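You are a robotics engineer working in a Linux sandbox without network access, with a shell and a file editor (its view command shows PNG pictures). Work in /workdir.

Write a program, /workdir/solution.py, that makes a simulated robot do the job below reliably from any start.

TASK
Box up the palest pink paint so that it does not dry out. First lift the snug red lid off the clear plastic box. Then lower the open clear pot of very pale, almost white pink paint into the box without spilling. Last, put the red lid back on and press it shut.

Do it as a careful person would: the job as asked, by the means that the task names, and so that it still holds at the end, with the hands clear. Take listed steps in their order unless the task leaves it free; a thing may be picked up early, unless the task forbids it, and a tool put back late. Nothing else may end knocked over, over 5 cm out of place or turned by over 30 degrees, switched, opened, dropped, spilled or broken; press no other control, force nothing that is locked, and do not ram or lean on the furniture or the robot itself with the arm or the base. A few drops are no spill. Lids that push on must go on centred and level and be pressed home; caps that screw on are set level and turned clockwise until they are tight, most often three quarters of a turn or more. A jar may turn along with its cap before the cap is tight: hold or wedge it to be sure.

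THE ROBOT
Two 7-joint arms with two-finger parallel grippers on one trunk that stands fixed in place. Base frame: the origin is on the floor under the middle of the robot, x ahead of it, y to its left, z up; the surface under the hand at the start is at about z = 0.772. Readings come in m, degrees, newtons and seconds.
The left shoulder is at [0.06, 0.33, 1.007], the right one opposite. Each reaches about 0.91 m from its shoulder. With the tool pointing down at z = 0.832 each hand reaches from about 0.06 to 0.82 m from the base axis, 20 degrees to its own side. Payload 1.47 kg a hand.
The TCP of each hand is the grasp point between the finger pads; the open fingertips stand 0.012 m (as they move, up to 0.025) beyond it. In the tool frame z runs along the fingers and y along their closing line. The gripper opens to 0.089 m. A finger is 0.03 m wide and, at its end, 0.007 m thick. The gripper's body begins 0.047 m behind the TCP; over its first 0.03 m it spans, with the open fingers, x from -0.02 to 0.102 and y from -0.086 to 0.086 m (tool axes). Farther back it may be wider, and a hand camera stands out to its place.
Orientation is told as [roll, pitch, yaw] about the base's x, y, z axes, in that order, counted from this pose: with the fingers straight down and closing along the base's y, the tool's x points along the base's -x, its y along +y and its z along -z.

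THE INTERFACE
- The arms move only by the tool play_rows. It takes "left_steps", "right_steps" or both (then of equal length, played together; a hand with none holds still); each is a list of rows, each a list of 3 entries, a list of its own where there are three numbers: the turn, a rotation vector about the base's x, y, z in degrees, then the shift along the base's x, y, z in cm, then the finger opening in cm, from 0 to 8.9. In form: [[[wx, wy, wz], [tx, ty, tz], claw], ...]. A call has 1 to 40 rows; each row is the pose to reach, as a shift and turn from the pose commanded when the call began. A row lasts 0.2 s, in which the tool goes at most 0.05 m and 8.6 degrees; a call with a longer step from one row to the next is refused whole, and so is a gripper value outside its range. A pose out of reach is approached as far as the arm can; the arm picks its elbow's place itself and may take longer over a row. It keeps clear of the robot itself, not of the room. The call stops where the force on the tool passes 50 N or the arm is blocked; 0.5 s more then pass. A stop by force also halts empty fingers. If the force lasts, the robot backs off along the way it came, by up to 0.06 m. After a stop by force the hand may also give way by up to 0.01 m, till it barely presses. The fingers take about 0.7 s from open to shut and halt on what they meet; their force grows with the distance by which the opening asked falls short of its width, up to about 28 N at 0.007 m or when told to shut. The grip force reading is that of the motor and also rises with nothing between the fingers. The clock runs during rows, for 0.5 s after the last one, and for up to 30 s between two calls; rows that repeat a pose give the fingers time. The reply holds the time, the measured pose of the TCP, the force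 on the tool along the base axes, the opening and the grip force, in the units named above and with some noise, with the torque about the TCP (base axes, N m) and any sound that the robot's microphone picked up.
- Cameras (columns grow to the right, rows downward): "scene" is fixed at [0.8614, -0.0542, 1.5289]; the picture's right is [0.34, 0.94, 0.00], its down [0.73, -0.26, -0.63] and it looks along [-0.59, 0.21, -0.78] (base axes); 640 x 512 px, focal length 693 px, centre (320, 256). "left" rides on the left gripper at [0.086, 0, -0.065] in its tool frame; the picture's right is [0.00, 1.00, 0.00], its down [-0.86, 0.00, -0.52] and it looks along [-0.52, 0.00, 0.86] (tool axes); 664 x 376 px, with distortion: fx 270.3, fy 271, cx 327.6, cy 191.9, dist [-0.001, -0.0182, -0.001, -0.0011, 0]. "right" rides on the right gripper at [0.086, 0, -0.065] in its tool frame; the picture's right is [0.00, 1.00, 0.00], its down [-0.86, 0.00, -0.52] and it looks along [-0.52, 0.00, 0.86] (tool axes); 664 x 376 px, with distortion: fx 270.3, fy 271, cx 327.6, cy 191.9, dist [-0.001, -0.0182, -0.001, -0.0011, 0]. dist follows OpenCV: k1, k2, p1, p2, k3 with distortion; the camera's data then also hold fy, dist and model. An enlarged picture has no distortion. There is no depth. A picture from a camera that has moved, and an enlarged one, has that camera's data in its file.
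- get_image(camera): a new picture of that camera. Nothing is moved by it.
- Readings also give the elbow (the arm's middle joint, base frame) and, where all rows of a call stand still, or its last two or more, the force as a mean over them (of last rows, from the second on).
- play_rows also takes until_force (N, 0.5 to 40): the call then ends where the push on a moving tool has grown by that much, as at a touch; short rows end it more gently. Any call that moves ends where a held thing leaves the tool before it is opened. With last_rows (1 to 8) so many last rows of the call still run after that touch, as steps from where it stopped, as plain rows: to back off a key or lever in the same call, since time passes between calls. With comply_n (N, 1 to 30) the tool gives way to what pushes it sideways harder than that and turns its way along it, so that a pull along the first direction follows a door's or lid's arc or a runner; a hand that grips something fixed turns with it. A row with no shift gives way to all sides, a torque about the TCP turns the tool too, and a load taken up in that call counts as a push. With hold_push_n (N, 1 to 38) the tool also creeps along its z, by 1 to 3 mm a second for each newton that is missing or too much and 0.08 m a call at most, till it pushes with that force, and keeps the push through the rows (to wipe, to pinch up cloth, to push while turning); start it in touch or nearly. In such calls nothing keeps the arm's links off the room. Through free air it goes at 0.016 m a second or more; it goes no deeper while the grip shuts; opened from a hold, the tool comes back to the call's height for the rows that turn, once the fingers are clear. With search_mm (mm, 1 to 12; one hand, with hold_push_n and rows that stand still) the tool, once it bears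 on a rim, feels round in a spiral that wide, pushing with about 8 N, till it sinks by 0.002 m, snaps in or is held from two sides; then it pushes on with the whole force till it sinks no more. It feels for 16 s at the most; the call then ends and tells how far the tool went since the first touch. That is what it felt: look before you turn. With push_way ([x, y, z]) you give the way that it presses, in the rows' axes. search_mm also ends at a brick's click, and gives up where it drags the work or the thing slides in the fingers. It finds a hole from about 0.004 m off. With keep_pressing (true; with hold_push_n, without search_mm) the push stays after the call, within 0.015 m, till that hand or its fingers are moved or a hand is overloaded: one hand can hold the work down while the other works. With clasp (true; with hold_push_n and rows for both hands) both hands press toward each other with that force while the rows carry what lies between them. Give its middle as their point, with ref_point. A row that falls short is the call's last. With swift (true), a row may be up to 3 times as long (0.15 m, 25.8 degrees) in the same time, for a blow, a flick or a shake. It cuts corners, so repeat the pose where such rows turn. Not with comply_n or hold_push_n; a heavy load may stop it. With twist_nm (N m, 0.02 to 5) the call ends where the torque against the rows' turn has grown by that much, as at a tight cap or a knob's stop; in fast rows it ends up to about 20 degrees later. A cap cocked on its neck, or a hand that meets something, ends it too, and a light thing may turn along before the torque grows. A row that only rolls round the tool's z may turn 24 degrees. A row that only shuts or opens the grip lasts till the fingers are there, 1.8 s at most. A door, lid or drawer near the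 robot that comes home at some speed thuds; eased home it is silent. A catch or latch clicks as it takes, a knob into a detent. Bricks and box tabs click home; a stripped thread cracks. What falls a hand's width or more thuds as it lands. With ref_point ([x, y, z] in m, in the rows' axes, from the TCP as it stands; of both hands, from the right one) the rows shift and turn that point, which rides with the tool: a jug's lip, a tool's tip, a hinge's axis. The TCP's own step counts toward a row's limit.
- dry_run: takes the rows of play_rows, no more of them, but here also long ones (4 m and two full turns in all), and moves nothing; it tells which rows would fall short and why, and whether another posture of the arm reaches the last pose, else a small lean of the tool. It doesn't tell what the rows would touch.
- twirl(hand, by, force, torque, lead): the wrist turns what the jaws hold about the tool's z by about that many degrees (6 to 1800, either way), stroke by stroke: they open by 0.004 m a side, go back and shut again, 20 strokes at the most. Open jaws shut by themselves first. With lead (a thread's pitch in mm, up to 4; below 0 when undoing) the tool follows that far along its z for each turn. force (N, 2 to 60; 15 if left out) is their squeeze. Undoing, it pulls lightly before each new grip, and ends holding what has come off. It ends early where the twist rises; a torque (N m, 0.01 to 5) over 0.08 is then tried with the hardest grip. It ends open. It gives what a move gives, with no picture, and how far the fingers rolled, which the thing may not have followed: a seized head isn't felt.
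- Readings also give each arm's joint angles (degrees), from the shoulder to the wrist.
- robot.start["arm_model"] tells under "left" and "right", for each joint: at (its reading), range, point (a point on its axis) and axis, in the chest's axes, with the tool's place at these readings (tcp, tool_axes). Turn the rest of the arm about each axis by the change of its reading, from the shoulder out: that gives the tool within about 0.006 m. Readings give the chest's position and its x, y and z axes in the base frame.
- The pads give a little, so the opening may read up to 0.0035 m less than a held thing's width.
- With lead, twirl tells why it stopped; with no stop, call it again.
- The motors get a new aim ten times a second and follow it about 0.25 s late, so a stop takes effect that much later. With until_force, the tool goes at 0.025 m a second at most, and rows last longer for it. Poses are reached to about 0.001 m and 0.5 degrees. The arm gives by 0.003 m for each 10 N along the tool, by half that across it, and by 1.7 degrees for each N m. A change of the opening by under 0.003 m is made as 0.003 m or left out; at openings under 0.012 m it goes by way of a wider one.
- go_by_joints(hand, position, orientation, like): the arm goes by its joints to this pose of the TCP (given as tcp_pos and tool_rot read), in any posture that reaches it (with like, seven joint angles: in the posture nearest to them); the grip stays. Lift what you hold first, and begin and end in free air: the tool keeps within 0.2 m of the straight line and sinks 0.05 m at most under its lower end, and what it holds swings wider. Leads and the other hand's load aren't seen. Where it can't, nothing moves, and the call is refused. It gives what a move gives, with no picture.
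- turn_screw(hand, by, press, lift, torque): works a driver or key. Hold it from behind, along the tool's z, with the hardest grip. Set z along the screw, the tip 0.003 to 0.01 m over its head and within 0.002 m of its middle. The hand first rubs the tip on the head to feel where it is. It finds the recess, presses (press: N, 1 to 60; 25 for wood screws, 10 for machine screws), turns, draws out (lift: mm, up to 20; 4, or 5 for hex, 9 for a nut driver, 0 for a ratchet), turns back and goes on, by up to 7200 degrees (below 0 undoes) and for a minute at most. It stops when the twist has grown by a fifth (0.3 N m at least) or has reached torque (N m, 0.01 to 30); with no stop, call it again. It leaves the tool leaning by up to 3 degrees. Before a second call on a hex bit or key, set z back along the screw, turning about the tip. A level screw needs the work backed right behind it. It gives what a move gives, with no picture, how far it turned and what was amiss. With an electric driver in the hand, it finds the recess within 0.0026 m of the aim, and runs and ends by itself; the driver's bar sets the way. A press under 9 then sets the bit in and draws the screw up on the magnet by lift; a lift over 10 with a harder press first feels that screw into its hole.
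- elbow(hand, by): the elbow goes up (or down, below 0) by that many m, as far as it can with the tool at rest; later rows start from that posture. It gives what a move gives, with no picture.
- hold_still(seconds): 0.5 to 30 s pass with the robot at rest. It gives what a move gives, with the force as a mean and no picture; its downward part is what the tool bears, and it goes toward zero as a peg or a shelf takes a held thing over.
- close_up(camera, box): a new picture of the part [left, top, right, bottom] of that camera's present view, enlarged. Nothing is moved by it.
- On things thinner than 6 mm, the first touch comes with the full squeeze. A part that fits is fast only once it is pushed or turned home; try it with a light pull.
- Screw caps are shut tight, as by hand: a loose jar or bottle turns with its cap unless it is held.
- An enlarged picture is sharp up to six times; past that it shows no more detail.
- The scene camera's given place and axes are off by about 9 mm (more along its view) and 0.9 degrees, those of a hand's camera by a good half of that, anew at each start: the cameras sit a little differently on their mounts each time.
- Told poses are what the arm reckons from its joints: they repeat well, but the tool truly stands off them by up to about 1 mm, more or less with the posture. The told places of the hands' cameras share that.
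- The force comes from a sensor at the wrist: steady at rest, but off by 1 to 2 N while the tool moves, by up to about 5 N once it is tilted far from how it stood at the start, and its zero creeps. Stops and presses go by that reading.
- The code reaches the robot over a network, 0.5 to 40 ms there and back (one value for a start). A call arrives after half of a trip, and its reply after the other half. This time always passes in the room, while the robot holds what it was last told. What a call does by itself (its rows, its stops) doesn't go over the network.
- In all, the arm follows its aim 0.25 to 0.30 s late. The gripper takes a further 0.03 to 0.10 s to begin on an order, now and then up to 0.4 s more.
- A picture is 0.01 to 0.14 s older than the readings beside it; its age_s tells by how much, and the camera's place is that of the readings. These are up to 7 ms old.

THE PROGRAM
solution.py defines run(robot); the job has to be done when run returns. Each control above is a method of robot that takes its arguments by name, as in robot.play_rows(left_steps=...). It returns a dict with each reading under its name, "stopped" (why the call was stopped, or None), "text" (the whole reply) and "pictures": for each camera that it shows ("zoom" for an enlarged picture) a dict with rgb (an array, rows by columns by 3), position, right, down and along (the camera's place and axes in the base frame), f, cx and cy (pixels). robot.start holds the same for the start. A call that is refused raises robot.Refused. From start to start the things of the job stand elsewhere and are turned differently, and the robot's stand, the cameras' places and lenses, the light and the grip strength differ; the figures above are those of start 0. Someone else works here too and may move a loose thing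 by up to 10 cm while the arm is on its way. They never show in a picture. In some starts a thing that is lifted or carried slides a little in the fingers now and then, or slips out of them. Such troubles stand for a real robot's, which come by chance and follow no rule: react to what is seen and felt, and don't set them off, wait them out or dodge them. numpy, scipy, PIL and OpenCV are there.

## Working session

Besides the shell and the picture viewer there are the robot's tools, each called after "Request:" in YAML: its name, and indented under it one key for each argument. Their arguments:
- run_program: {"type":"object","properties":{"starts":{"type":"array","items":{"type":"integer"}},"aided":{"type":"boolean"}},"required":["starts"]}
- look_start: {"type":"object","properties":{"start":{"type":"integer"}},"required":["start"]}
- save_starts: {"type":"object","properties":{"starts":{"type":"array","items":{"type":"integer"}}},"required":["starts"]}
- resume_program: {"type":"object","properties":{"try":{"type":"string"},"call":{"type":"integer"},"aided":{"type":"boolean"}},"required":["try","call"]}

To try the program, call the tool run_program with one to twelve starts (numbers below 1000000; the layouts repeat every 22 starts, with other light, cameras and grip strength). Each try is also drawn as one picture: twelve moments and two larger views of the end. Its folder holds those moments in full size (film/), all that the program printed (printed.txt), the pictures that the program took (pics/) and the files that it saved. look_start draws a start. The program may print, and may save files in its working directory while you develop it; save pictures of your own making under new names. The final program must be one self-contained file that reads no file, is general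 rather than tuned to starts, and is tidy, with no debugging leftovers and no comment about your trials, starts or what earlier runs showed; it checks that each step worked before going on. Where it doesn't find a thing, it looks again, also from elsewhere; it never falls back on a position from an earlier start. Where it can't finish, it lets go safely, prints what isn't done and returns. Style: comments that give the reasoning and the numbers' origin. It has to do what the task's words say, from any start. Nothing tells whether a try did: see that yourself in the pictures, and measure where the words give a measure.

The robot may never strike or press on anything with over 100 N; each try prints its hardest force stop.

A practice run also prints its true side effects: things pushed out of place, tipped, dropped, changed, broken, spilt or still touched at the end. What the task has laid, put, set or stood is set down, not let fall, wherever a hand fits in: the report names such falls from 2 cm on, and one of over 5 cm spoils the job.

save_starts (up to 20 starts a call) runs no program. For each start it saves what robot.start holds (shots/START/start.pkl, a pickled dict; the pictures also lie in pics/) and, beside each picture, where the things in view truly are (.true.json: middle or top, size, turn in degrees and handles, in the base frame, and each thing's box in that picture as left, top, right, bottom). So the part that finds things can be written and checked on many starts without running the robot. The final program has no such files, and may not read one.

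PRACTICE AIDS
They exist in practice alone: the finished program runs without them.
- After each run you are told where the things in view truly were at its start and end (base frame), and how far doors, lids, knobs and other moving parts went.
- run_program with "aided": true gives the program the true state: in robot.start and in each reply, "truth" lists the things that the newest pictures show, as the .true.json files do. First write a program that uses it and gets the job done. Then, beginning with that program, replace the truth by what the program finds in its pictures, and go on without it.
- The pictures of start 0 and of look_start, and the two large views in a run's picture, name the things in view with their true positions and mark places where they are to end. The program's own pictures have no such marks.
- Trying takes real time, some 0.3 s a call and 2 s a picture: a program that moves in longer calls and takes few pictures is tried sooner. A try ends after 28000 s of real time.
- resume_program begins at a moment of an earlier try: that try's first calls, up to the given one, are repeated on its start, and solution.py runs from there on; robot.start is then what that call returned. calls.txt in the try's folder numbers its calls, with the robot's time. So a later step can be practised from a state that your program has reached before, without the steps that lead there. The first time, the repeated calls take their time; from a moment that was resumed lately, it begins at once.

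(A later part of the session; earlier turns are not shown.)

Request:
run_program:
  starts: [1100,1101,1102,1103,1104,1105,1106,1107,1108,1109,1110,1111]

```text
start 1100: the program ran to its end; ended at 151 s after 106 calls; force stops 0; side effects: none; picture: runs/037_start1100/film.png
truly, at the start (base frame, m): odds box middle [0.48, 0.05, 0.802], turned 0.0 degrees; pot of pale pink paint middle [0.59, 0.218, 0.799], turned 125.0 degrees; finished canvas middle [0.52, 0.48, 0.756], turned -99.0 degrees; lid middle [0.48, 0.05, 0.831], turned 0.0 degrees; pot of cobalt paint middle [0.681, 0.486, 0.775], turned -131.0 degrees; pot of cobalt paint middle [0.767, 0.401, 0.775], turned -141.0 degrees; pot of violet paint middle [0.721, 0.169, 0.799], turned -139.0 degrees; pot of cobalt paint middle [0.763, 0.487, 0.775], turned -109.0 degrees; cup of sky blue paint middle [0.749, 0.583, 0.775], turned -126.0 degrees; pot of violet paint middle [0.781, 0.112, 0.855], turned -121.0 degrees
truly, at the end (base frame, m): odds box middle [0.481, 0.049, 0.802], turned 0.0 degrees; pot of pale pink paint middle [0.493, 0.05, 0.803], turned 125.0 degrees; lid middle [0.481, 0.049, 0.831], turned 0.0 degrees; finished canvas middle [0.52, 0.48, 0.756], turned -99.0 degrees; pot of cobalt paint middle [0.681, 0.486, 0.775], turned -131.0 degrees; pot of violet paint middle [0.727, 0.005, 0.799], turned -143.0 degrees; pot of violet paint middle [0.721, 0.169, 0.799], turned -139.0 degrees; pot of cobalt paint middle [0.767, 0.401, 0.775], turned -141.0 degrees; pot of cobalt paint middle [0.763, 0.487, 0.775], turned -109.0 degrees; pot of violet paint middle [0.781, 0.112, 0.855], turned -121.0 degrees; pot of violet paint middle [0.798, 0.186,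 0.799], turned -137.0 degrees; pot lid middle [0.781, 0.111, 0.822], turned -125.0 degrees; cup of sky blue paint middle [0.749, 0.583, 0.775], turned -126.0 degrees; pot of violet paint middle [0.781, 0.111, 0.799], turned -125.0 degrees
Done: the pot is in the box and the lid is shut.

start 1101: the program ran to its end; ended at 147 s after 108 calls; force stops 0; side effects: none; picture: runs/037_start1101/film.png
truly, at the start (base frame, m): odds box middle [0.53, -0.05, 0.802], turned 0.0 degrees; pot of pale pink paint middle [0.661, -0.171, 0.799], turned -147.0 degrees; lid middle [0.53, -0.05, 0.831], turned 0.0 degrees
truly, at the end (base frame, m): odds box middle [0.53, -0.049, 0.802], turned 0.0 degrees; lid middle [0.53, -0.049, 0.831], turned 0.0 degrees; rinse jar middle [0.76, -0.345, 0.822], turned -90.0 degrees; pot of violet paint middle [0.777, -0.095, 0.799], turned -143.0 degrees; pot of violet paint middle [0.771, 0.069, 0.799], turned -139.0 degrees; canvas middle [0.785, -0.5, 0.78], turned -88.0 degrees; pot of violet paint middle [0.831, 0.012, 0.855], turned -121.0 degrees; pot lid middle [0.831, 0.011, 0.822], turned -125.0 degrees; pot of violet paint middle [0.831, 0.011, 0.799], turned -125.0 degrees
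Done: the pot is in the box and the lid is shut.

start 1102: the program ran to its end; ended at 143 s after 106 calls; force stops 0; side effects: none; picture: runs/037_start1102/film.png
truly, at the start (base frame, m): odds box middle [0.53, -0.05, 0.802], turned 0.0 degrees; pot of pale pink paint middle [0.679, -0.132, 0.799], turned 1.0 degrees; lid middle [0.53, -0.05, 0.831], turned 0.0 degrees
truly, at the end (base frame, m): odds box middle [0.53, -0.049, 0.802], turned 0.0 degrees; lid middle [0.53, -0.049, 0.831], turned 0.0 degrees; rinse jar middle [0.76, -0.345, 0.822], turned -90.0 degrees; pot of violet paint middle [0.777, -0.095, 0.799], turned -143.0 degrees; pot of violet paint middle [0.771, 0.069, 0.799], turned -139.0 degrees; canvas middle [0.785, -0.5, 0.78], turned -88.0 degrees; pot of violet paint middle [0.831, 0.012, 0.855], turned -121.0 degrees; pot lid middle [0.831, 0.011, 0.822], turned -125.0 degrees; pot of violet paint middle [0.831, 0.011, 0.799], turned -125.0 degrees
Done: the pot is in the box and the lid is shut.

start 1103: the program ran to its end; ended at 144 s after 109 calls; force stops 0; side effects: none; picture: runs/037_start1103/film.png
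truly, at the start (base frame, m): odds box middle [0.58, 0.0, 0.802], turned 0.0 degrees; pot of pale pink paint middle [0.635, -0.114, 0.799], turned -95.0 degrees; lid middle [0.58, 0.0, 0.831], turned 0.0 degrees; finished canvas middle [0.62, 0.43, 0.756], turned -99.0 degrees
truly, at the end (base frame, m): odds box middle [0.58, 0.001, 0.802], turned 0.0 degrees; lid middle [0.58, 0.001, 0.831], turned 0.0 degrees; pot of violet paint middle [0.827, -0.045, 0.799], turned -143.0 degrees; rinse jar middle [0.81, -0.295, 0.822], turned -90.0 degrees; pot of violet paint middle [0.821, 0.119, 0.799], turned -139.0 degrees; pot of violet paint middle [0.881, 0.062, 0.855], turned -121.0 degrees; pot lid middle [0.881, 0.061, 0.822], turned -125.0 degrees; canvas middle [0.835, -0.45, 0.78], turned -88.0 degrees; pot of violet paint middle [0.881, 0.061, 0.799], turned -125.0 degrees
Done: the pot is in the box and the lid is shut.

start 1104: the program ran to its end; ended at 162 s after 126 calls; force stops 0; side effects: none; picture: runs/037_start1104/film.png
truly, at the start (base frame, m): odds box middle [0.58, 0.0, 0.802], turned 0.0 degrees; pot of pale pink paint middle [0.67, 0.111, 0.799], turned 0.0 degrees; lid middle [0.58, 0.0, 0.831], turned 0.0 degrees; finished canvas middle [0.62, 0.43, 0.756], turned -99.0 degrees
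truly, at the end (base frame, m): odds box middle [0.58, 0.0, 0.802], turned 0.0 degrees; lid middle [0.58, 0.0, 0.831], turned 0.0 degrees; finished canvas middle [0.62, 0.43, 0.756], turned -99.0 degrees; pot of violet paint middle [0.827, -0.045, 0.799], turned -143.0 degrees; pot of violet paint middle [0.821, 0.119, 0.799], turned -139.0 degrees; pot of cobalt paint middle [0.781, 0.436, 0.775], turned -131.0 degrees; pot of violet paint middle [0.881, 0.062, 0.855], turned -121.0 degrees; pot lid middle [0.881, 0.061, 0.822], turned -125.0 degrees; pot of violet paint middle [0.881, 0.061, 0.799], turned -125.0 degrees
Done: the pot is in the box and the lid is shut.

start 1105: the program ran to its end; ended at 142 s after 105 calls; force stops 0; side effects: none; picture: runs/037_start1105/film.png
truly, at the start (base frame, m): odds box middle [0.53, 0.0, 0.802], turned 0.0 degrees; pot of pale pink paint middle [0.67, -0.013, 0.799], turned 1.0 degrees; lid middle [0.53, 0.0, 0.831], turned 0.0 degrees; finished canvas middle [0.57, 0.43, 0.756], turned -99.0 degrees
truly, at the end (base frame, m): odds box middle [0.53, 0.0, 0.802], turned 0.0 degrees; lid middle [0.53, 0.0, 0.831], turned 0.0 degrees; rinse jar middle [0.76, -0.295, 0.822], turned -90.0 degrees; pot of violet paint middle [0.777, -0.045, 0.799], turned -143.0 degrees; pot of violet paint middle [0.771, 0.119, 0.799], turned -139.0 degrees; canvas middle [0.785, -0.45, 0.78], turned -88.0 degrees; pot of violet paint middle [0.831, 0.062, 0.855], turned -121.0 degrees; pot lid middle [0.831, 0.061, 0.822], turned -125.0 degrees; pot of violet paint middle [0.831, 0.061, 0.799], turned -125.0 degrees
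Done: the pot is in the box and the lid is shut.

start 1106: the program ran to its end; ended at 166 s after 128 calls; force stops 0; side effects: none; picture: runs/037_start1106/film.png
truly, at the start (base frame, m): odds box middle [0.48, -0.05, 0.802], turned 0.0 degrees; pot of pale pink paint middle [0.558, 0.06, 0.799], turned 139.0 degrees; lid middle [0.48, -0.05, 0.831], turned 0.0 degrees
truly, at the end (base frame, m): odds box middle [0.48, -0.05, 0.802], turned 0.0 degrees; pot of pale pink paint middle [0.493, -0.052, 0.803], turned 138.0 degrees; lid middle [0.48, -0.05, 0.831], turned 0.0 degrees; finished canvas middle [0.52, 0.38, 0.756], turned -99.0 degrees; pot of cobalt paint middle [0.681, 0.386, 0.775], turned -131.0 degrees; pot of cobalt paint middle [0.763, 0.387, 0.775], turned -109.0 degrees; pot of violet paint middle [0.727, -0.095, 0.799], turned -143.0 degrees; pot of cobalt paint middle [0.767, 0.301, 0.775], turned -141.0 degrees; cup of sky blue paint middle [0.749, 0.483, 0.775], turned -126.0 degrees; pot of violet paint middle [0.721, 0.069, 0.799], turned -139.0 degrees; sheet of paper middle [0.5, 0.64, 0.748], its own corners [[0.421, 0.741, 0.748], [0.432, 0.531, 0.749], [0.58, 0.539, 0.748], [0.569, 0.749, 0.748]], 100% lying open; pot of violet paint middle [0.781, 0.012, 0.855], turned -121.0 degrees; pot lid middle [0.781, 0.011, 0.822], turned -125.0 degrees; cup of sky blue paint middle [0.808, 0.568, 0.831], turned -121.0 degrees; pot of violet paint middle [0.781, 0.011, 0.799], turned -125.0 degrees; cup of sky blue paint middle [0.824, 0.472, 0.775], turned -124.0 degrees
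Done: the pot is in the box and the lid is shut.

start 1107: the program ran to its end; ended at 144 s after 108 calls; force stops 0; side effects: none; picture: runs/037_start1107/film.png
truly, at the start (base frame, m): odds box middle [0.48, 0.0, 0.802], turned 0.0 degrees; pot of pale pink paint middle [0.573, 0.203, 0.799], turned -14.0 degrees; lid middle [0.48, 0.0, 0.831], turned 0.0 degrees; finished canvas middle [0.52, 0.43, 0.756], turned -99.0 degrees; pot of violet paint middle [0.721, 0.119, 0.799], turned -139.0 degrees
truly, at the end (base frame, m): odds box middle [0.481, 0.001, 0.802], turned 0.0 degrees; lid middle [0.481, 0.001, 0.831], turned 0.0 degrees; finished canvas middle [0.52, 0.43, 0.756], turned -99.0 degrees; pot of cobalt paint middle [0.681, 0.436, 0.775], turned -131.0 degrees; pot of cobalt paint middle [0.767, 0.351, 0.775], turned -141.0 degrees; pot of violet paint middle [0.727, -0.045, 0.799], turned -143.0 degrees; pot of cobalt paint middle [0.763, 0.437, 0.775], turned -109.0 degrees; pot of violet paint middle [0.721, 0.119, 0.799], turned -139.0 degrees; cup of sky blue paint middle [0.749, 0.533, 0.775], turned -126.0 degrees; pot of violet paint middle [0.781, 0.062, 0.855], turned -121.0 degrees; pot lid middle [0.781, 0.061, 0.822], turned -125.0 degrees; pot of violet paint middle [0.781, 0.061, 0.799], turned -125.0 degrees; sheet of paper middle [0.5, 0.69, 0.748], its own corners [[0.421, 0.791, 0.748], [0.432, 0.581, 0.749], [0.58, 0.589, 0.748], [0.569, 0.799, 0.748]], 100% lying open
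Done: the pot is in the box and the lid is shut.

start 1108: the program ran to its end; ended at 176 s after 128 calls; force stops 0; side effects: none; picture: runs/037_start1108/film.png
truly, at the start (base frame, m): odds box middle [0.48, 0.0, 0.802], turned 0.0 degrees; pot of pale pink paint middle [0.573, 0.15, 0.799], turned -51.0 degrees; lid middle [0.48, 0.0, 0.831], turned 0.0 degrees
truly, at the end (base frame, m): odds box middle [0.48, 0.001, 0.802], turned 0.0 degrees; lid middle [0.48, 0.001, 0.831], turned 0.0 degrees; finished canvas middle [0.52, 0.43, 0.756], turned -99.0 degrees; pot of cobalt paint middle [0.681, 0.436, 0.775], turned -131.0 degrees; pot of cobalt paint middle [0.767, 0.351, 0.775], turned -141.0 degrees; pot of violet paint middle [0.727, -0.045, 0.799], turned -143.0 degrees; pot of cobalt paint middle [0.763, 0.437, 0.775], turned -109.0 degrees; pot of violet paint middle [0.721, 0.119, 0.799], turned -139.0 degrees; cup of sky blue paint middle [0.749, 0.533, 0.775], turned -126.0 degrees; pot of violet paint middle [0.781, 0.062, 0.855], turned -121.0 degrees; pot lid middle [0.781, 0.061, 0.822], turned -125.0 degrees; pot of violet paint middle [0.781, 0.061, 0.799], turned -125.0 degrees; sheet of paper middle [0.5, 0.69, 0.748], its own corners [[0.421, 0.791, 0.748], [0.432, 0.581, 0.749], [0.58, 0.589, 0.748], [0.569, 0.799, 0.748]], 100% lying open
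Done: the pot is in the box and the lid is shut.

start 1109: the program ran to its end; ended at 141 s after 107 calls; force stops 0; side effects: none; picture: runs/037_start1109/film.png
truly, at the start (base frame, m): odds box middle [0.48, 0.0, 0.802], turned 0.0 degrees; pot of pale pink paint middle [0.521, 0.14, 0.799], turned 106.0 degrees; lid middle [0.48, 0.0, 0.831], turned 0.0 degrees; rinse jar middle [0.71, -0.295, 0.822], turned -90.0 degrees; pot of violet paint middle [0.727, -0.045, 0.799], turned -143.0 degrees; pot of violet paint middle [0.781, 0.062, 0.855], turned -121.0 degrees
truly, at the end (base frame, m): odds box middle [0.48, -0.001, 0.802], turned 0.0 degrees; pot of pale pink paint middle [0.493, -0.002, 0.803], turned 105.0 degrees; lid middle [0.48, -0.001, 0.831], turned 0.0 degrees; finished canvas middle [0.52, 0.43, 0.756], turned -99.0 degrees; pot of cobalt paint middle [0.681, 0.436, 0.775], turned -131.0 degrees; pot of cobalt paint middle [0.767, 0.352, 0.775], turned -141.0 degrees; pot of violet paint middle [0.727, -0.045, 0.799], turned -143.0 degrees; pot of cobalt paint middle [0.763, 0.437, 0.775], turned -109.0 degrees; pot of violet paint middle [0.721, 0.119, 0.799], turned -139.0 degrees; cup of sky blue paint middle [0.749, 0.533, 0.775], turned -126.0 degrees; pot of violet paint middle [0.781, 0.062, 0.855], turned -121.0 degrees; pot lid middle [0.781, 0.061, 0.822], turned -125.0 degrees; pot of violet paint middle [0.781, 0.061, 0.799], turned -125.0 degrees; sheet of paper middle [0.5, 0.69, 0.748], its own corners [[0.421, 0.791, 0.748], [0.432, 0.581, 0.749], [0.579, 0.589, 0.748], [0.568, 0.799, 0.748]], 100% lying open
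Done: the pot is in the box and the lid is shut.

start 1110: the program ran to its end; ended at 144 s after 108 calls; force stops 0; side effects: none; picture: runs/037_start1110/film.png
truly, at the start (base frame, m): odds box middle [0.48, 0.0, 0.802], turned 0.0 degrees; pot of pale pink paint middle [0.584, 0.161, 0.799], turned -112.0 degrees; lid middle [0.48, 0.0, 0.831], turned 0.0 degrees
truly, at the end (base frame, m): odds box middle [0.48, 0.001, 0.802], turned 0.0 degrees; lid middle [0.48, 0.001, 0.831], turned 0.0 degrees; finished canvas middle [0.52, 0.43, 0.756], turned -99.0 degrees; pot of cobalt paint middle [0.681, 0.436, 0.775], turned -131.0 degrees; pot of cobalt paint middle [0.767, 0.352, 0.775], turned -141.0 degrees; pot of violet paint middle [0.727, -0.045, 0.799], turned -143.0 degrees; pot of cobalt paint middle [0.763, 0.437, 0.775], turned -109.0 degrees; pot of violet paint middle [0.721, 0.119, 0.799], turned -139.0 degrees; cup of sky blue paint middle [0.749, 0.533, 0.775], turned -126.0 degrees; pot of violet paint middle [0.781, 0.062, 0.855], turned -121.0 degrees; pot lid middle [0.781, 0.061, 0.822], turned -125.0 degrees; pot of violet paint middle [0.781, 0.061, 0.799], turned -125.0 degrees; sheet of paper middle [0.5, 0.69, 0.748], its own corners [[0.421, 0.791, 0.748], [0.432, 0.581, 0.749], [0.579, 0.589, 0.748], [0.568, 0.799, 0.748]], 100% lying open
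Done: the pot is in the box and the lid is shut.

start 1111: the program ran to its end; ended at 160 s after 123 calls; force stops 0; side effects: none; picture: runs/037_start1111/film.png
truly, at the start (base frame, m): odds box middle [0.48, 0.0, 0.802], turned 0.0 degrees; pot of pale pink paint middle [0.517, 0.15, 0.799], turned 34.0 degrees; lid middle [0.48, 0.0, 0.831], turned 0.0 degrees; finished canvas middle [0.52, 0.43, 0.756], turned -99.0 degrees; pot of violet paint middle [0.721, 0.119, 0.799], turned -139.0 degrees
truly, at the end (base frame, m): odds box middle [0.48, -0.001, 0.802], turned 0.0 degrees; lid middle [0.48, -0.001, 0.831], turned 0.0 degrees; finished canvas middle [0.52, 0.43, 0.756], turned -99.0 degrees; pot of cobalt paint middle [0.681, 0.436, 0.775], turned -131.0 degrees; pot of cobalt paint middle [0.767, 0.351, 0.775], turned -141.0 degrees; pot of violet paint middle [0.727, -0.045, 0.799], turned -143.0 degrees; pot of cobalt paint middle [0.763, 0.437, 0.775], turned -109.0 degrees; pot of violet paint middle [0.721, 0.119, 0.799], turned -139.0 degrees; cup of sky blue paint middle [0.749, 0.533, 0.775], turned -126.0 degrees; pot of violet paint middle [0.781, 0.062, 0.855], turned -121.0 degrees; pot lid middle [0.781, 0.061, 0.822], turned -125.0 degrees; pot of violet paint middle [0.781, 0.061, 0.799], turned -125.0 degrees; sheet of paper middle [0.5, 0.69, 0.748], its own corners [[0.421, 0.791, 0.748], [0.432, 0.581, 0.749], [0.58, 0.589, 0.748], [0.569, 0.799, 0.748]], 100% lying open
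Done: the pot is in the box and the lid is shut.
```

```bash
cd /workdir && ls runs | tail -15 && md5sum solution.py && cat src/a_vision.py src/b_hand.py src/c_job.py | md5sum && ls runs/037_start1104 && wc -l solution.py
```

```text
036_start93
036_start94
036_start97
037_start1100
037_start1101
037_start1102
037_start1103
037_start1104
037_start1105
037_start1106
037_start1107
037_start1108
037_start1109
037_start1110
037_start1111
f8b0e26b465a0b20769d5d294012a325  solution.py
f8b0e26b465a0b20769d5d294012a325  -
calls.txt
film
film.png
pics
printed.txt
solution.py
941 solution.py
```

```bash
cd /workdir && for s in 1104 1106 1108 1111; do echo == $s; cat runs/037_start$s/printed.txt; done; cat runs/037_start1104/calls.txt | head -140
```

```text
== 1104
Done: the pot is in the box and the lid is shut.
== 1106
Done: the pot is in the box and the lid is shut.
== 1108
Done: the pot is in the box and the lid is shut.
== 1111
Done: the pot is in the box and the lid is shut.
1 2.0 s go_by_joints
2 4.0 s go_by_joints
3 4.0 s get_image
4 7.4 s play_rows
5 7.4 s get_image
6 10.7 s play_rows
7 10.7 s get_image
8 14.1 s play_rows
9 14.1 s get_image
10 18.3 s go_by_joints
11 21.5 s play_rows
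12 21.5 s get_image
13 24.7 s play_rows
14 24.7 s get_image
15 28.1 s play_rows
16 28.1 s get_image
17 32.3 s go_by_joints
18 37.2 s play_rows
19 37.2 s get_image
20 40.2 s go_by_joints
21 41.4 s play_rows
22 41.4 s get_image
23 42.6 s play_rows
24 42.7 s get_image
25 45.8 s play_rows
26 47.4 s play_rows
27 47.5 s get_image
28 50.9 s play_rows
29 51.0 s get_image
30 52.3 s play_rows
31 52.3 s get_image
32 52.4 s get_image
33 53.6 s dry_run
34 54.8 s play_rows
35 54.8 s get_image
36 55.8 s play_rows
37 57.8 s play_rows
38 58.8 s play_rows
39 59.7 s play_rows
40 60.7 s play_rows
41 62.0 s play_rows
42 63.0 s play_rows
43 64.3 s play_rows
44 65.5 s play_rows
45 67.9 s play_rows
46 68.8 s play_rows
47 70.7 s play_rows
48 75.5 s play_rows
49 76.7 s play_rows
50 77.8 s play_rows
51 79.2 s play_rows
52 79.2 s get_image
53 79.7 s get_image
54 79.9 s dry_run
55 83.0 s play_rows
56 83.0 s get_image
57 84.4 s play_rows
58 84.4 s get_image
59 88.0 s play_rows
60 89.7 s play_rows
61 94.0 s play_rows
62 98.2 s play_rows
63 99.3 s play_rows
64 100.5 s play_rows
65 101.8 s play_rows
66 101.8 s get_image
67 105.3 s play_rows
68 105.3 s get_image
69 105.8 s dry_run
70 107.2 s play_rows
71 107.2 s get_image
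72 108.4 s play_rows
73 110.4 s play_rows
74 111.3 s play_rows
75 112.3 s play_rows
76 113.2 s play_rows
77 114.2 s play_rows
78 115.2 s play_rows
79 116.5 s play_rows
80 117.6 s play_rows
81 118.8 s play_rows
82 118.8 s get_image
83 118.9 s get_image
84 120.1 s play_rows
85 120.2 s get_image
86 120.8 s dry_run
87 122.4 s play_rows
88 122.4 s get_image
89 123.5 s play_rows
90 125.6 s play_rows
91 126.8 s play_rows
92 127.7 s play_rows
93 128.9 s play_rows
94 130.0 s play_rows
95 131.0 s play_rows
96 132.1 s play_rows
97 134.1 s play_rows
98 134.1 s get_image
99 134.1 s get_image
100 135.0 s play_rows
101 135.1 s get_image
102 135.1 s get_image
103 136.1 s play_rows
104 136.1 s get_image
105 136.1 s get_image
106 137.5 s play_rows
107 138.7 s play_rows
108 139.8 s play_rows
109 139.8 s get_image
110 139.9 s get_image
111 141.6 s play_rows
112 142.4 s play_rows
113 144.4 s play_rows
114 145.8 s play_rows
115 147.1 s play_rows
116 148.5 s play_rows
117 149.8 s play_rows
118 151.2 s play_rows
119 153.1 s play_rows
120 153.2 s get_image
121 153.2 s get_image
122 154.6 s play_rows
123 157.8 s go_by_joints
124 158.6 s play_rows
125 159.8 s play_rows
126 162.1 s play_rows
```

View /workdir/runs/037_start1104/film.png

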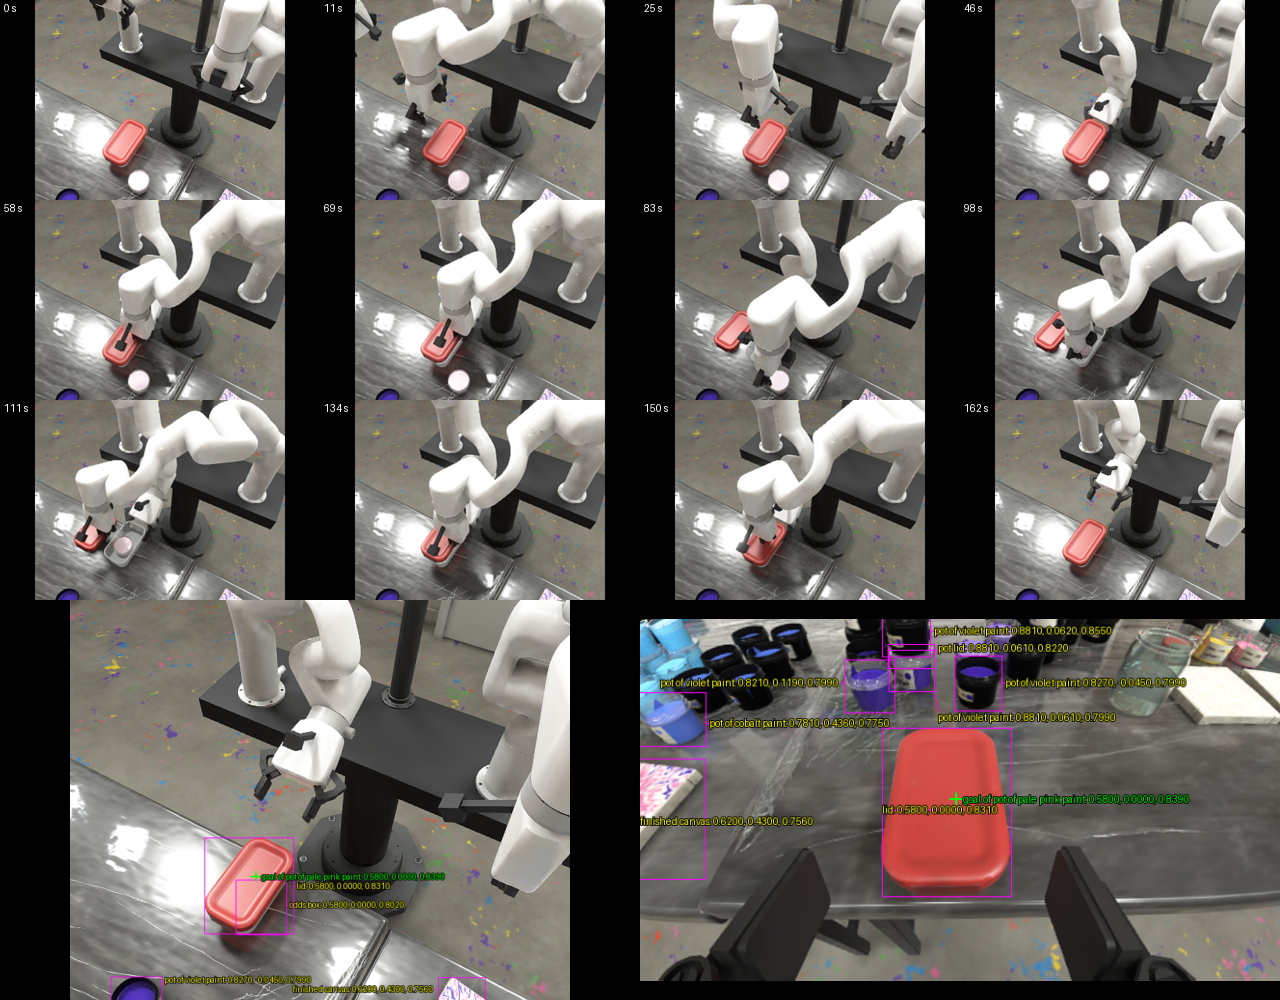

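```bash
cd /workdir && cat src/c_job.py
```

```text
# ------------------------------------------------------------------------------------- the job

class Unfinished(Exception):
    """A step failed for good."""


# The holder's poses in the box's frame. It comes in 22 degrees above the level, which keeps its body
# off the table, and takes the side walls 27 mm above the table, below the lid's skirt.
HOLD_HIGH = pose(-0.120, 0, 0.0885, pitch=68, yaw=180)
HOLD_NEAR = pose(-0.112, 0, -0.0135, pitch=68, yaw=180)
HOLD = pose(-0.060, 0, -0.0325, pitch=68, yaw=180)
HOLD_POSTURE = [57, -5, 6, 150, -97, 57, 140]   # elbow out and wrist bent, so that it can go straight in

# The lid is wider than the jaws open, so the worker pinches its raised border (12 mm wide, 4 mm high)
# on a long side. Nearly shut fingers end 25.5 mm beyond the TCP; the lid's sunken top is at 4.5 mm.
BORDER_Y = 0.043
FINGERS_ON_LID_Z = 0.030
ASTRIDE = 2.4               # cm: leaves 6 mm on either side of the border
LID_LIFT = 0.024            # the lid's far flap reaches 19 mm below the box's rim
PARK_Y = 0.135              # leaves 4 cm between lid and box, room for a finger
CARRY_Z = LID_ON_BOX_Z + LID_LIFT + FINGERS_ON_LID_Z

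POT_GRIP_Z = TABLE_Z + 0.033    # above the pot's centre of gravity, below its lip
POT_LIFT = 0.08                 # the box is 61 mm tall, and the pot may sag in the grip


class Job:
    def __init__(self, robot):
        self.robot = robot
        self.hands = [Hand(robot, 'left'), Hand(robot, 'right')]
        self.worker, self.holder = self.hands
        self.box = self.lid = self.pot = self.box_at_first = None
        self.held_at = None     # while the box is held: the pose in which the holder gripped it
        self.lid_is_shut = True

    # Finding things

    def scene(self):
        return View(self.robot.get_image(camera='scene')['pictures']['scene'], Camera())

    def overviews(self):
        """Ever more pictures of the table; the waiting arms may hide it from the scene camera."""
        yield self.scene()
        for y in (0.1, 0.25):
            for hand in self.hands:
                view = hand.look_at(pose(0.55, hand.side * y, 0.92), yaw=0, pitch=0)
                hand.stand_aside()
                yield view

    def spot_box(self):
        """Get both arms out of the way and find the lid roughly. Other red things don't fit its outline."""
        for hand in sorted(self.hands, key=lambda hand: -hand.side * hand.aim[1]):
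            hand.stand_aside()
        for view in self.overviews():
            found = find_lid(view, ON_BOX)
            if found and found.support[0] > 0.7:
                self.lid = level(found.pose, LID_ON_BOX_Z)
                return
        raise Unfinished('no red lid is to be seen')

    def calibrate(self, hand):
        """See the shut lid from three sides, which tells its place and the camera's mount error apart."""
        for _ in range(3):
            views, places = [], []
            for yaw, pitch, aside in ((0, 0, 0.05), (90, 0, 0), (180, 20, 0)):
                views.append(hand.look_at(self.lid, hand.side * yaw, pitch, hand.side * aside))
                found = find_lid(views[-1], ON_BOX)
                if found:
                    self.lid = level(found.pose, LID_ON_BOX_Z)
                    places.append(self.lid)
            if places:
                found = fit(LID, views, np.median(places, 0), STANDING, reach=48, camera=hand.camera)
                if found.support.min() > 0.6:
                    self.lid = found.pose
                    return views
            hand.camera.error = pose()      # the views disagree: the box may have been moved meanwhile
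        raise Unfinished(f'the {hand.name} camera gives no steady sight of the lid')

    def survey(self):
        """Find lid and pot, and make the hand that is nearer to the pot the worker."""
        self.spot_box()
        views = []
        for hand in self.hands:
            views += self.calibrate(hand)
            hand.stand_aside()
        self.box_at_first = self.lid
        self.pot = find_paint(views, self.lid, 0.5, witnesses=2)
        for hand in self.hands:
            if self.pot is None:
                self.pot = self.search_pot(hand, self.lid + pose(0.05, hand.side * 0.15), 0.4)
                hand.stand_aside()
        if self.pot is None:
            raise Unfinished('no pot of almost white paint is to be seen')
        if self.pot[1] < 0:
            self.holder, self.worker = self.hands

    def search_pot(self, hand, near, within):
        """Look round a place from more and more sides and from higher up, till two views agree on the pot."""
        views = []
        for yaw, pitch, rise in ((60, 0, 0.03), (120, 15, 0.03), (180, 20, 0.08), (0, 0, 0.1)):
            views.append(hand.look_at(pose(near[0], near[1], PAINT_Z + rise), hand.side * yaw, pitch))
            found = find_paint(views, near, within, witnesses=2)
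            if found is not None:
                return found
        return None

    def locate_lid(self, hand):
        """Look down on where the lid was last seen, and follow it up if it lies elsewhere."""
        beside = iter((0.12, -0.24, 0.12))
        for aside in (0, 0, 0.04, -0.04, 0.02, -0.02):      # glare lies elsewhere in each view
            aimed = level(self.lid, max(self.lid[2], 0.81))
            found = find_lid(hand.look_at(aimed, aside=aside)) or find_lid(self.scene())
            if found is None:
                self.lid = aimed + pose(y=next(beside, 0))
                continue
            self.lid = found.pose
            self.lid[2] = np.clip(self.lid[2], LID_ON_TABLE_Z - 0.005, LID_ON_BOX_Z + 0.04)
            if found.support[0] > 0.65 and apart(self.lid, aimed) < 0.03 and max(found.doubt[:3]) < 0.001:
                return
        raise Unfinished('the lid is lost from sight')

    def lid_still_there(self, hand):
        """Refine the lid's pose from a new picture; False if it no longer lies where it did."""
        if self.lid_is_shut:
            found = fit(LID, [hand.look()], level(self.lid, LID_ON_BOX_Z), STANDING)
        else:
            found = fit(LID, [hand.look()], self.lid, LOOSE)
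        if found.support[0] < 0.6 or apart(found.pose, self.lid) > 0.006:
            return False
        self.lid = found.pose
        return True

    def measure_box(self):
        """Refine the open box's pose from its rim in the holder's picture."""
        found = fit(RIM, [self.holder.look()], self.box, pose(0.005, 0.005, 0.001, 0.3, 0.3, 3))
        if found.support[0] > 0.7:
            self.box = found.pose

    # Holding the box

    def hold_box(self):
        """Grip the shut box by its near end, checking at each stop that it still stands there."""
        holder = self.holder
        for _ in range(4):
            self.locate_lid(holder)
            self.lid = level(self.lid, LID_ON_BOX_Z)
            holder.swing(at_height(compose(self.lid, HOLD_HIGH), 1.0), HOLD_POSTURE)
            if all(holder.go(compose(self.lid, stop)) and self.lid_still_there(holder)
                   for stop in (HOLD_HIGH, HOLD_NEAR)):
                if self.grip_box(self.lid) and self.lid_still_there(holder):
                    self.box = self.lid
                    return
                self.release_box()
            holder.stand_aside()
        raise Unfinished('the box could not be gripped')

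    def grip_box(self, box):
        """Go in from close by and shut the fingers. True if they have the box, which is 79 mm wide there."""
        holder = self.holder
        arrived = holder.go(compose(box, HOLD_NEAR), compose(box, HOLD), step=0.01, until_force=4)
        self.held_at = holder.aim
        return arrived and abs(holder.grip(SHUT) - 0.079) < 0.005

    def release_box(self):
        """Open the holder and draw it back the way it came."""
        holder = self.holder
        holder.grip(OPEN)
        holder.go(*[compose(holder.aim, relative(HOLD, stop)) for stop in (HOLD_NEAR, HOLD_HIGH)], step=0.02)
        self.held_at = None

    def make_room(self):
        """Slide the box away from a lid that lies so near that no finger fits between them."""
        side = self.worker.side
        gap = -side * relative(self.box, compose(self.lid, pose(y=side * BORDER_Y)))[1]
        missing = PARK_Y - BORDER_Y - gap
        if self.held_at is not None and gap > 0 and missing > 0.01:
            self.holder.go(self.holder.aim + pose(y=side * missing), step=0.008)
            self.box = self.box + pose(y=side * missing)
            self.measure_box()

    def tie_cameras(self):
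        """Make the holder's camera agree with the worker's on the shut lid.

        Each arm has its own error of about a millimetre, as much as the lid has play on the box.
        From here on all poses are the worker's, and the holder's camera is a fixed one among them.
        """
        worker = self.worker
        views = [worker.look_at(self.lid)]
        # Nearly the pose in which the lid will be brought back, and it shows the whole lid.
        worker.go(compose(self.lid, pose(0, worker.side * BORDER_Y, 0.07, yaw=180)), opening=ASTRIDE)
        views += [worker.look(), self.holder.look()]
        found = fit(LID, views[1:2], level(self.lid, LID_ON_BOX_Z), STANDING, reach=32)
        tied = fit(LID, views[2:], found.pose, FIXED, reach=32, camera=self.holder.camera)
        if min(found.support[0], tied.support[0]) < 0.5:
            raise Unfinished('the two hand cameras disagree about the lid')
        self.box = self.lid = found.pose
        pot = find_paint(views, self.pot, 0.13)
        self.pot = self.pot if pot is None else pot

    # Moving the lid

    def lid_lies_on_table(self):
        return self.lid[2] < LID_ON_TABLE_Z + 0.008

    def lid_leans(self):
        """Askew on the rim, the lid slants by up to 15 degrees; with one side on the table, by about 45."""
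        return tilt(self.lid) > 15

    def has_lid(self):
        """The border is 12 mm wide, and 21 mm across its diagonal."""
        return self.worker.opening == SHUT and 0.007 < self.worker.width() < 0.023

    def drop_grip(self):
        """Open the fingers just off the lid's border and draw them up."""
        self.worker.grip(ASTRIDE - 0.2)
        self.worker.shift(0.03, step=0.015)

    def over_border(self, along, side):
        """The tool's pose astride a long side of the lid, that far from its middle."""
        if self.lid_leans():
            # Upright fingers take the high edge across its diagonal, 6 mm deep, and partly right it as they shut.
            edge = compose(self.lid, pose(along, side * BORDER_Y))
            return level(edge, edge[2] + 0.021) + pose(yaw=180)
        return compose(self.lid, pose(along, side * BORDER_Y, FINGERS_ON_LID_Z, yaw=180))

    def pinch_lid(self):
        """Take the lid by its border from wherever it lies. False if that failed and it must be found anew."""
        worker = self.worker
        offset = relative(self.box, self.lid)[1]
        side = worker.side
        if self.lid_leans():
            side = np.sign(self.lid[3])
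        elif self.lid_lies_on_table():
            self.make_room()
        elif abs(offset) > 0.005:
            side = -np.sign(offset)     # the other side overhangs the box and would tip at a touch
        # A loose lid hangs best from its middle; a shut one is pulled nearer to the holder, for less leverage.
        for along in (-0.03,) if self.lid_is_shut else (0.0, -0.025, -0.045):
            if worker.reaches(self.over_border(along, side) + pose(z=0.075)):
                break
        else:
            self.fetch_lid()
            return False
        hover = self.over_border(along, side) + pose(z=0.05)
        if not (worker.travel(hover, opening=ASTRIDE + 0.8 * self.lid_leans()) and self.lid_still_there(worker)):
            return False
        grip = self.over_border(along, side)
        worker.go(grip + pose(z=0.009))
        # The fingers feel for the top of a lid that lies flat; a leaning one would give way.
        if self.lid_leans():
            worker.touch(grip, 2.2)
        elif not worker.touch(grip - pose(z=0.008), 2.2):
            return False
        worker.pinch()
        if not self.has_lid():
            self.drop_grip()
            return False
        if self.lid_leans():
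            self.lid = compose(worker.aim, relative(pose(along, side * BORDER_Y, FINGERS_ON_LID_Z, yaw=180), pose()))
        return True

    def pull_lid_off(self):
        """Pull the pinched lid straight up while the holder presses the box down with 12 N. True if it came off."""
        worker, holder = self.worker, self.holder
        standing, box_width = holder.aim, holder.width()
        idle = holder.read('ft_force')[2]
        holder.shift(-0.004, step=0.002, rest=1)
        holder.shift(-0.0005 * np.clip(12 - (holder.read('ft_force')[2] - idle), 0, 10), step=0.002, rest=1)
        worker.shift(LID_LIFT, step=0.003)
        self.lid = self.lid + pose(z=LID_LIFT)
        popped = worker.heard('pop')
        holder.go(standing)
        if abs(holder.width() - box_width) > 0.003:
            raise Unfinished('the box slid in the holding hand')
        self.lid_is_shut = not (popped or (self.has_lid() and worker.read('ft_force')[2] > -4))
        return not self.lid_is_shut

    def parking_place(self, grip):
        """Beside the box: on the lid's side if it is off already, else in reach, clear of the pot and off the edge."""
        def drawback(spot):
            # The lid's half size and the pot's radius add up to 119 x 83 mm; the fingers want 60 mm more.
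            clearance = np.linalg.norm(np.maximum(abs(relative(spot, self.pot)[:2]) - [0.119, 0.083], 0))
            tool = at_height(compose(spot, grip), CARRY_Z)
            beyond_reach = apart(tool, self.worker.drawn_in(tool))
            return clearance < 0.005, max(0.06 - clearance, 0) + beyond_reach + 0.2 * apart(spot, self.box_at_first)
        spots = [compose(level(self.box, LID_ON_TABLE_Z), pose(y=y)) for y in (PARK_Y, -PARK_Y)]
        # As far ahead as the box first stood, there is table under it. Its far flap lifts that end by 3.3 degrees.
        spots = [compose(spot, pose(self.box_at_first[0] - spot[0], pitch=-3.3)) for spot in spots]
        if abs(relative(self.box, self.lid)[1]) > 0.055:
            return min(spots, key=lambda spot: apart(spot, self.lid))
        return min(spots, key=drawback)

    def park_lid(self):
        """Lay the pinched lid beside the box; a push of 5 N lays a slightly drooping one flat."""
        worker = self.worker
        grip = relative(self.lid, worker.aim)
        spot = self.parking_place(grip)
        down = compose(spot, grip)
        if worker.width() > 0.018:
            # Held across the diagonal, it lands on its low edge and lies down 3 cm toward the fingers.
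            down[1] -= 0.03 * np.sign(grip[1])
        if self.has_lid():
            worker.go(at_height(worker.aim, CARRY_Z), at_height(down, CARRY_Z), step=0.025)
        if self.has_lid():
            self.lid = spot
            worker.touch(at_height(worker.aim, down[2] - 0.006), 5, step=0.004)
        self.drop_grip()

    def fetch_lid(self):
        """Have the holder leave the box for a moment and bring back a lid that is beyond the worker's reach."""
        worker, holder = self.worker, self.holder
        if self.lid_is_shut or self.held_at is None:
            raise Unfinished('the lid lies out of reach')
        worker.stand_aside()
        self.release_box()
        holder.stand_aside()
        self.worker, self.holder = holder, worker
        self.locate_lid(holder)
        if self.pinch_lid():
            self.park_lid()
        holder.stand_aside()
        self.worker, self.holder = worker, holder
        holder.swing(at_height(compose(self.box, HOLD_HIGH), 1.0), HOLD_POSTURE)
        holder.go(compose(self.box, HOLD_HIGH), compose(self.box, HOLD_NEAR), opening=OPEN)
        if not self.grip_box(self.box):
            self.release_box()
            raise Unfinished('the open box could not be gripped again')
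        self.measure_box()

    def take_lid_off(self):
        """Pull the lid off and lay it down, taking it anew if it slips, till it is seen lying on the table."""
        for _ in range(7):
            if self.pinch_lid():
                if not self.lid_is_shut or self.pull_lid_off():
                    self.park_lid()
                else:
                    self.drop_grip()
            self.locate_lid(self.worker)
            self.lid_is_shut &= apart(self.lid, self.box) < 0.005 and self.lid[2] < self.box[2] + 0.006
            if self.lid_lies_on_table():
                self.measure_box()
                return
        raise Unfinished('the lid would not come off the box')

    def align_lid(self, grip, height):
        """Bring the held lid level and centred to that height over its seat; it may have slid in the pinch.

        Takes and gives the tool's pose in the lid's frame.
        """
        worker = self.worker
        target = compose(self.box, pose(z=height))
        for _ in range(4):
            worker.go(compose(target, grip), step=0.025)
            if not self.has_lid():
                break
            found = fit(LID, [worker.look(), self.holder.look()], target, LOOSE, reach=32)
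            seen_grip = relative(found.pose, worker.measured())
            if found.support.max() < 0.3 or tilt(seen_grip) > 20:    # the fingers hide up to half of the outline
                break
            grip = seen_grip
            # The arm itself misses its aim by up to 1 mm and half a degree.
            error = relative(target, found.pose)
            if max(abs(error[:2])) < 0.001 and abs(error[2]) < 0.002 and tilt(error) < 1.5 and abs(error[5]) < 0.7:
                break
        return grip

    def lay_lid_on(self):
        """One go at carrying the pinched lid to the box and laying it into its seat."""
        worker = self.worker
        grip = relative(self.lid, worker.aim)
        worker.go(at_height(worker.aim, CARRY_Z), step=0.025)
        # First all clear, then with the skirt 3 mm over the rim.
        for height in (LID_LIFT + 0.004, 0.013):
            if self.has_lid():
                grip = self.align_lid(grip, height)
        if self.has_lid():
            # Until it is pressed, the lid rests 2 mm above its seat.
            self.lid = compose(self.box, pose(z=0.004))
            worker.touch(compose(self.lid, grip), 3, step=0.003)
        self.drop_grip()

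    def lid_lies_in_seat(self):
        """With its skirt round the rim the lid lies level and 2 mm high; on top of the rim, 5 mm or more."""
        found = fit(LID, [self.worker.look(), self.holder.look()], compose(self.box, pose(z=0.002)), LOOSE)
        error = relative(self.box, found.pose)
        if found.support.max() > 0.6 and error[2] < 0.0038 and tilt(error) < 1.8 and max(abs(error[:2])) < 0.003:
            self.lid = found.pose
            return True
        return False

    def press_lid(self):
        """Press on the middle with the shut fingertips, harder and harder, till the lid snaps home."""
        worker = self.worker
        middle = compose(self.box, pose(z=FINGERS_ON_LID_Z, yaw=180))
        worker.go(middle + pose(z=0.025), opening=SHUT, rest=3)
        worker.go(middle + pose(z=0.009))
        idle = worker.read('ft_force')[2]
        snapped = False
        if worker.touch(middle - pose(z=0.006), 2.5):
            # Arm, box and lid give by 0.65 mm a newton; the robot itself stops at 50 N.
            for _ in range(12):
                room = 46 - (worker.read('ft_force')[2] - idle)
                if snapped or room < 2:
                    break
                worker.shift(-0.0005 * min(room, 10), step=0.002, rest=1)
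                snapped = worker.heard('snap')
        worker.go(middle + pose(z=0.04), step=0.01)
        found = fit(LID, [worker.look(), self.holder.look()], self.box, LOOSE)
        self.lid = found.pose
        self.lid_is_shut = snapped or (found.support.max() > 0.6 and relative(self.box, self.lid)[2] < 0.0008)

    def put_lid_on(self):
        """Lay the lid on till it lies in its seat, and only then press it; a leaning one is laid flat first."""
        self.measure_box()
        for _ in range(10):
            self.locate_lid(self.worker)
            leaned = self.lid_leans()
            if not self.pinch_lid():
                continue
            if leaned:
                self.park_lid()
                continue
            self.lay_lid_on()
            if self.lid_lies_in_seat():
                self.press_lid()
                if self.lid_is_shut:
                    return
        raise Unfinished('the lid would not snap shut')

    # Moving the pot

    def grip_pot(self, dazzled):
        """Grip the pot from above, with the fingers passing along the box. False if it must be found anew."""
        worker = self.worker
        beside = relative(self.box, self.pot)
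        yaw = self.box[5] + (worker.side * 90 if abs(beside[1]) > 0.09 and beside[0] < 0.13 else 180)

        def over_pot(z):
            return pose(self.pot[0], self.pot[1], z, pitch=pitch, yaw=yaw)

        # A tool that leans back toward the robot reaches farther.
        for pitch in (0, 15, 28):
            if worker.reaches(over_pot(CLEAR_Z + 0.01), over_pot(POT_GRIP_Z)):
                break
        # The second look is with the fingertips 3 cm over the pot, as late as can be.
        for z, move in ((CLEAR_Z + 0.01, worker.travel), (POT_GRIP_Z + 0.065, worker.go)):
            if not move(over_pot(z), opening=OPEN):
                return False
            seen = find_paint([worker.look()], self.pot, 0.006)
            if seen is not None:
                self.pot = seen
            elif not dazzled:
                return False
        if worker.go(over_pot(POT_GRIP_Z + 0.04), over_pot(POT_GRIP_Z), step=0.01, until_force=4):
            worker.grip(SHUT)
            if self.has_pot():
                return True
        worker.grip(OPEN)
        return False

    def has_pot(self):
        return self.worker.opening == SHUT and 0.055 < self.worker.width() < 0.072     # it tapers from 68 mm

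    def lower_pot_in(self):
        """Carry the gripped pot upright and slowly over the rim. True if it was felt to land on the box's floor."""
        worker = self.worker
        lifted, sink = worker.aim + pose(z=POT_LIFT), pose(z=POT_LIFT + 0.008)
        # The fingers go along the box, where they have room, and 12 mm away from the holder.
        spot = compose(self.box, pose(0.012))
        above = pose(*spot[:2], lifted[2], pitch=lifted[4], yaw=spot[5] + worker.side * 90)
        landed = (worker.go(lifted, above, step=0.012, turn=4.5) and worker.touch(above - sink, 3, step=0.005)
                  and worker.aim[2] < POT_GRIP_Z + 0.025 and self.has_pot())
        if self.has_pot() and not landed:   # caught on something: back to where it stood
            worker.go(at_height(worker.aim, lifted[2]), lifted, step=0.012, turn=4.5)
            worker.touch(lifted - sink, 3, step=0.005)
        worker.grip(8.2)
        worker.shift(0.06, step=0.02)
        return landed

    def put_pot_in(self):
        """Go on till the pot is felt to land in the box or is seen there, and search for it if it has moved."""
        worker = self.worker
        dazzled = False
        for _ in range(6):
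            landed = self.grip_pot(dazzled) and self.lower_pot_in()
            worker.go(worker.drawn_in(at_height(worker.aim, 0.96)))
            if landed or find_paint([worker.look(), self.holder.look()], self.box, 0.04, PAINT_Z + 0.004) is not None:
                return
            found = self.search_pot(worker, self.pot, 0.25)
            if found is None:
                raise Unfinished('the pot is not to be seen standing upright')
            # If it stands where it did, only glare can have hidden it from straight above.
            dazzled = apart(found, self.pot) < 0.005
            self.pot = found
        raise Unfinished('the pot could not be put into the box')

    # The end

    def let_go(self):
        """Set down what the worker may still hold, and take both hands away."""
        worker = self.worker
        if self.has_lid() or self.has_pot():
            worker.touch(at_height(worker.aim, POT_GRIP_Z - 0.005), 2.5, step=0.004)
            worker.grip(min(OPEN, 100 * worker.width() + 1.2))
        worker.stand_aside()
        if self.held_at is not None:
            self.holder.go(self.held_at, step=0.008)    # takes the box back, if it was slid aside
            self.release_box()


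def run(robot):
    job = Job(robot)
    steps = [('find the box and the pot', job.survey), ('hold the box', job.hold_box),
             ('find the lid with the other hand', job.tie_cameras), ('lift the lid off', job.take_lid_off),
             ('lower the pot into the box', job.put_pot_in), ('put the lid on and press it shut', job.put_lid_on)]
    try:
        while steps:
            steps[0][1]()
            steps.pop(0)
        print('Done: the pot is in the box and the lid is shut.')
    except (Unfinished, robot.Refused) as reason:
        print(f'Stopped: {reason}. Not done: {"; ".join(name for name, _ in steps)}.')
    job.let_go()
```

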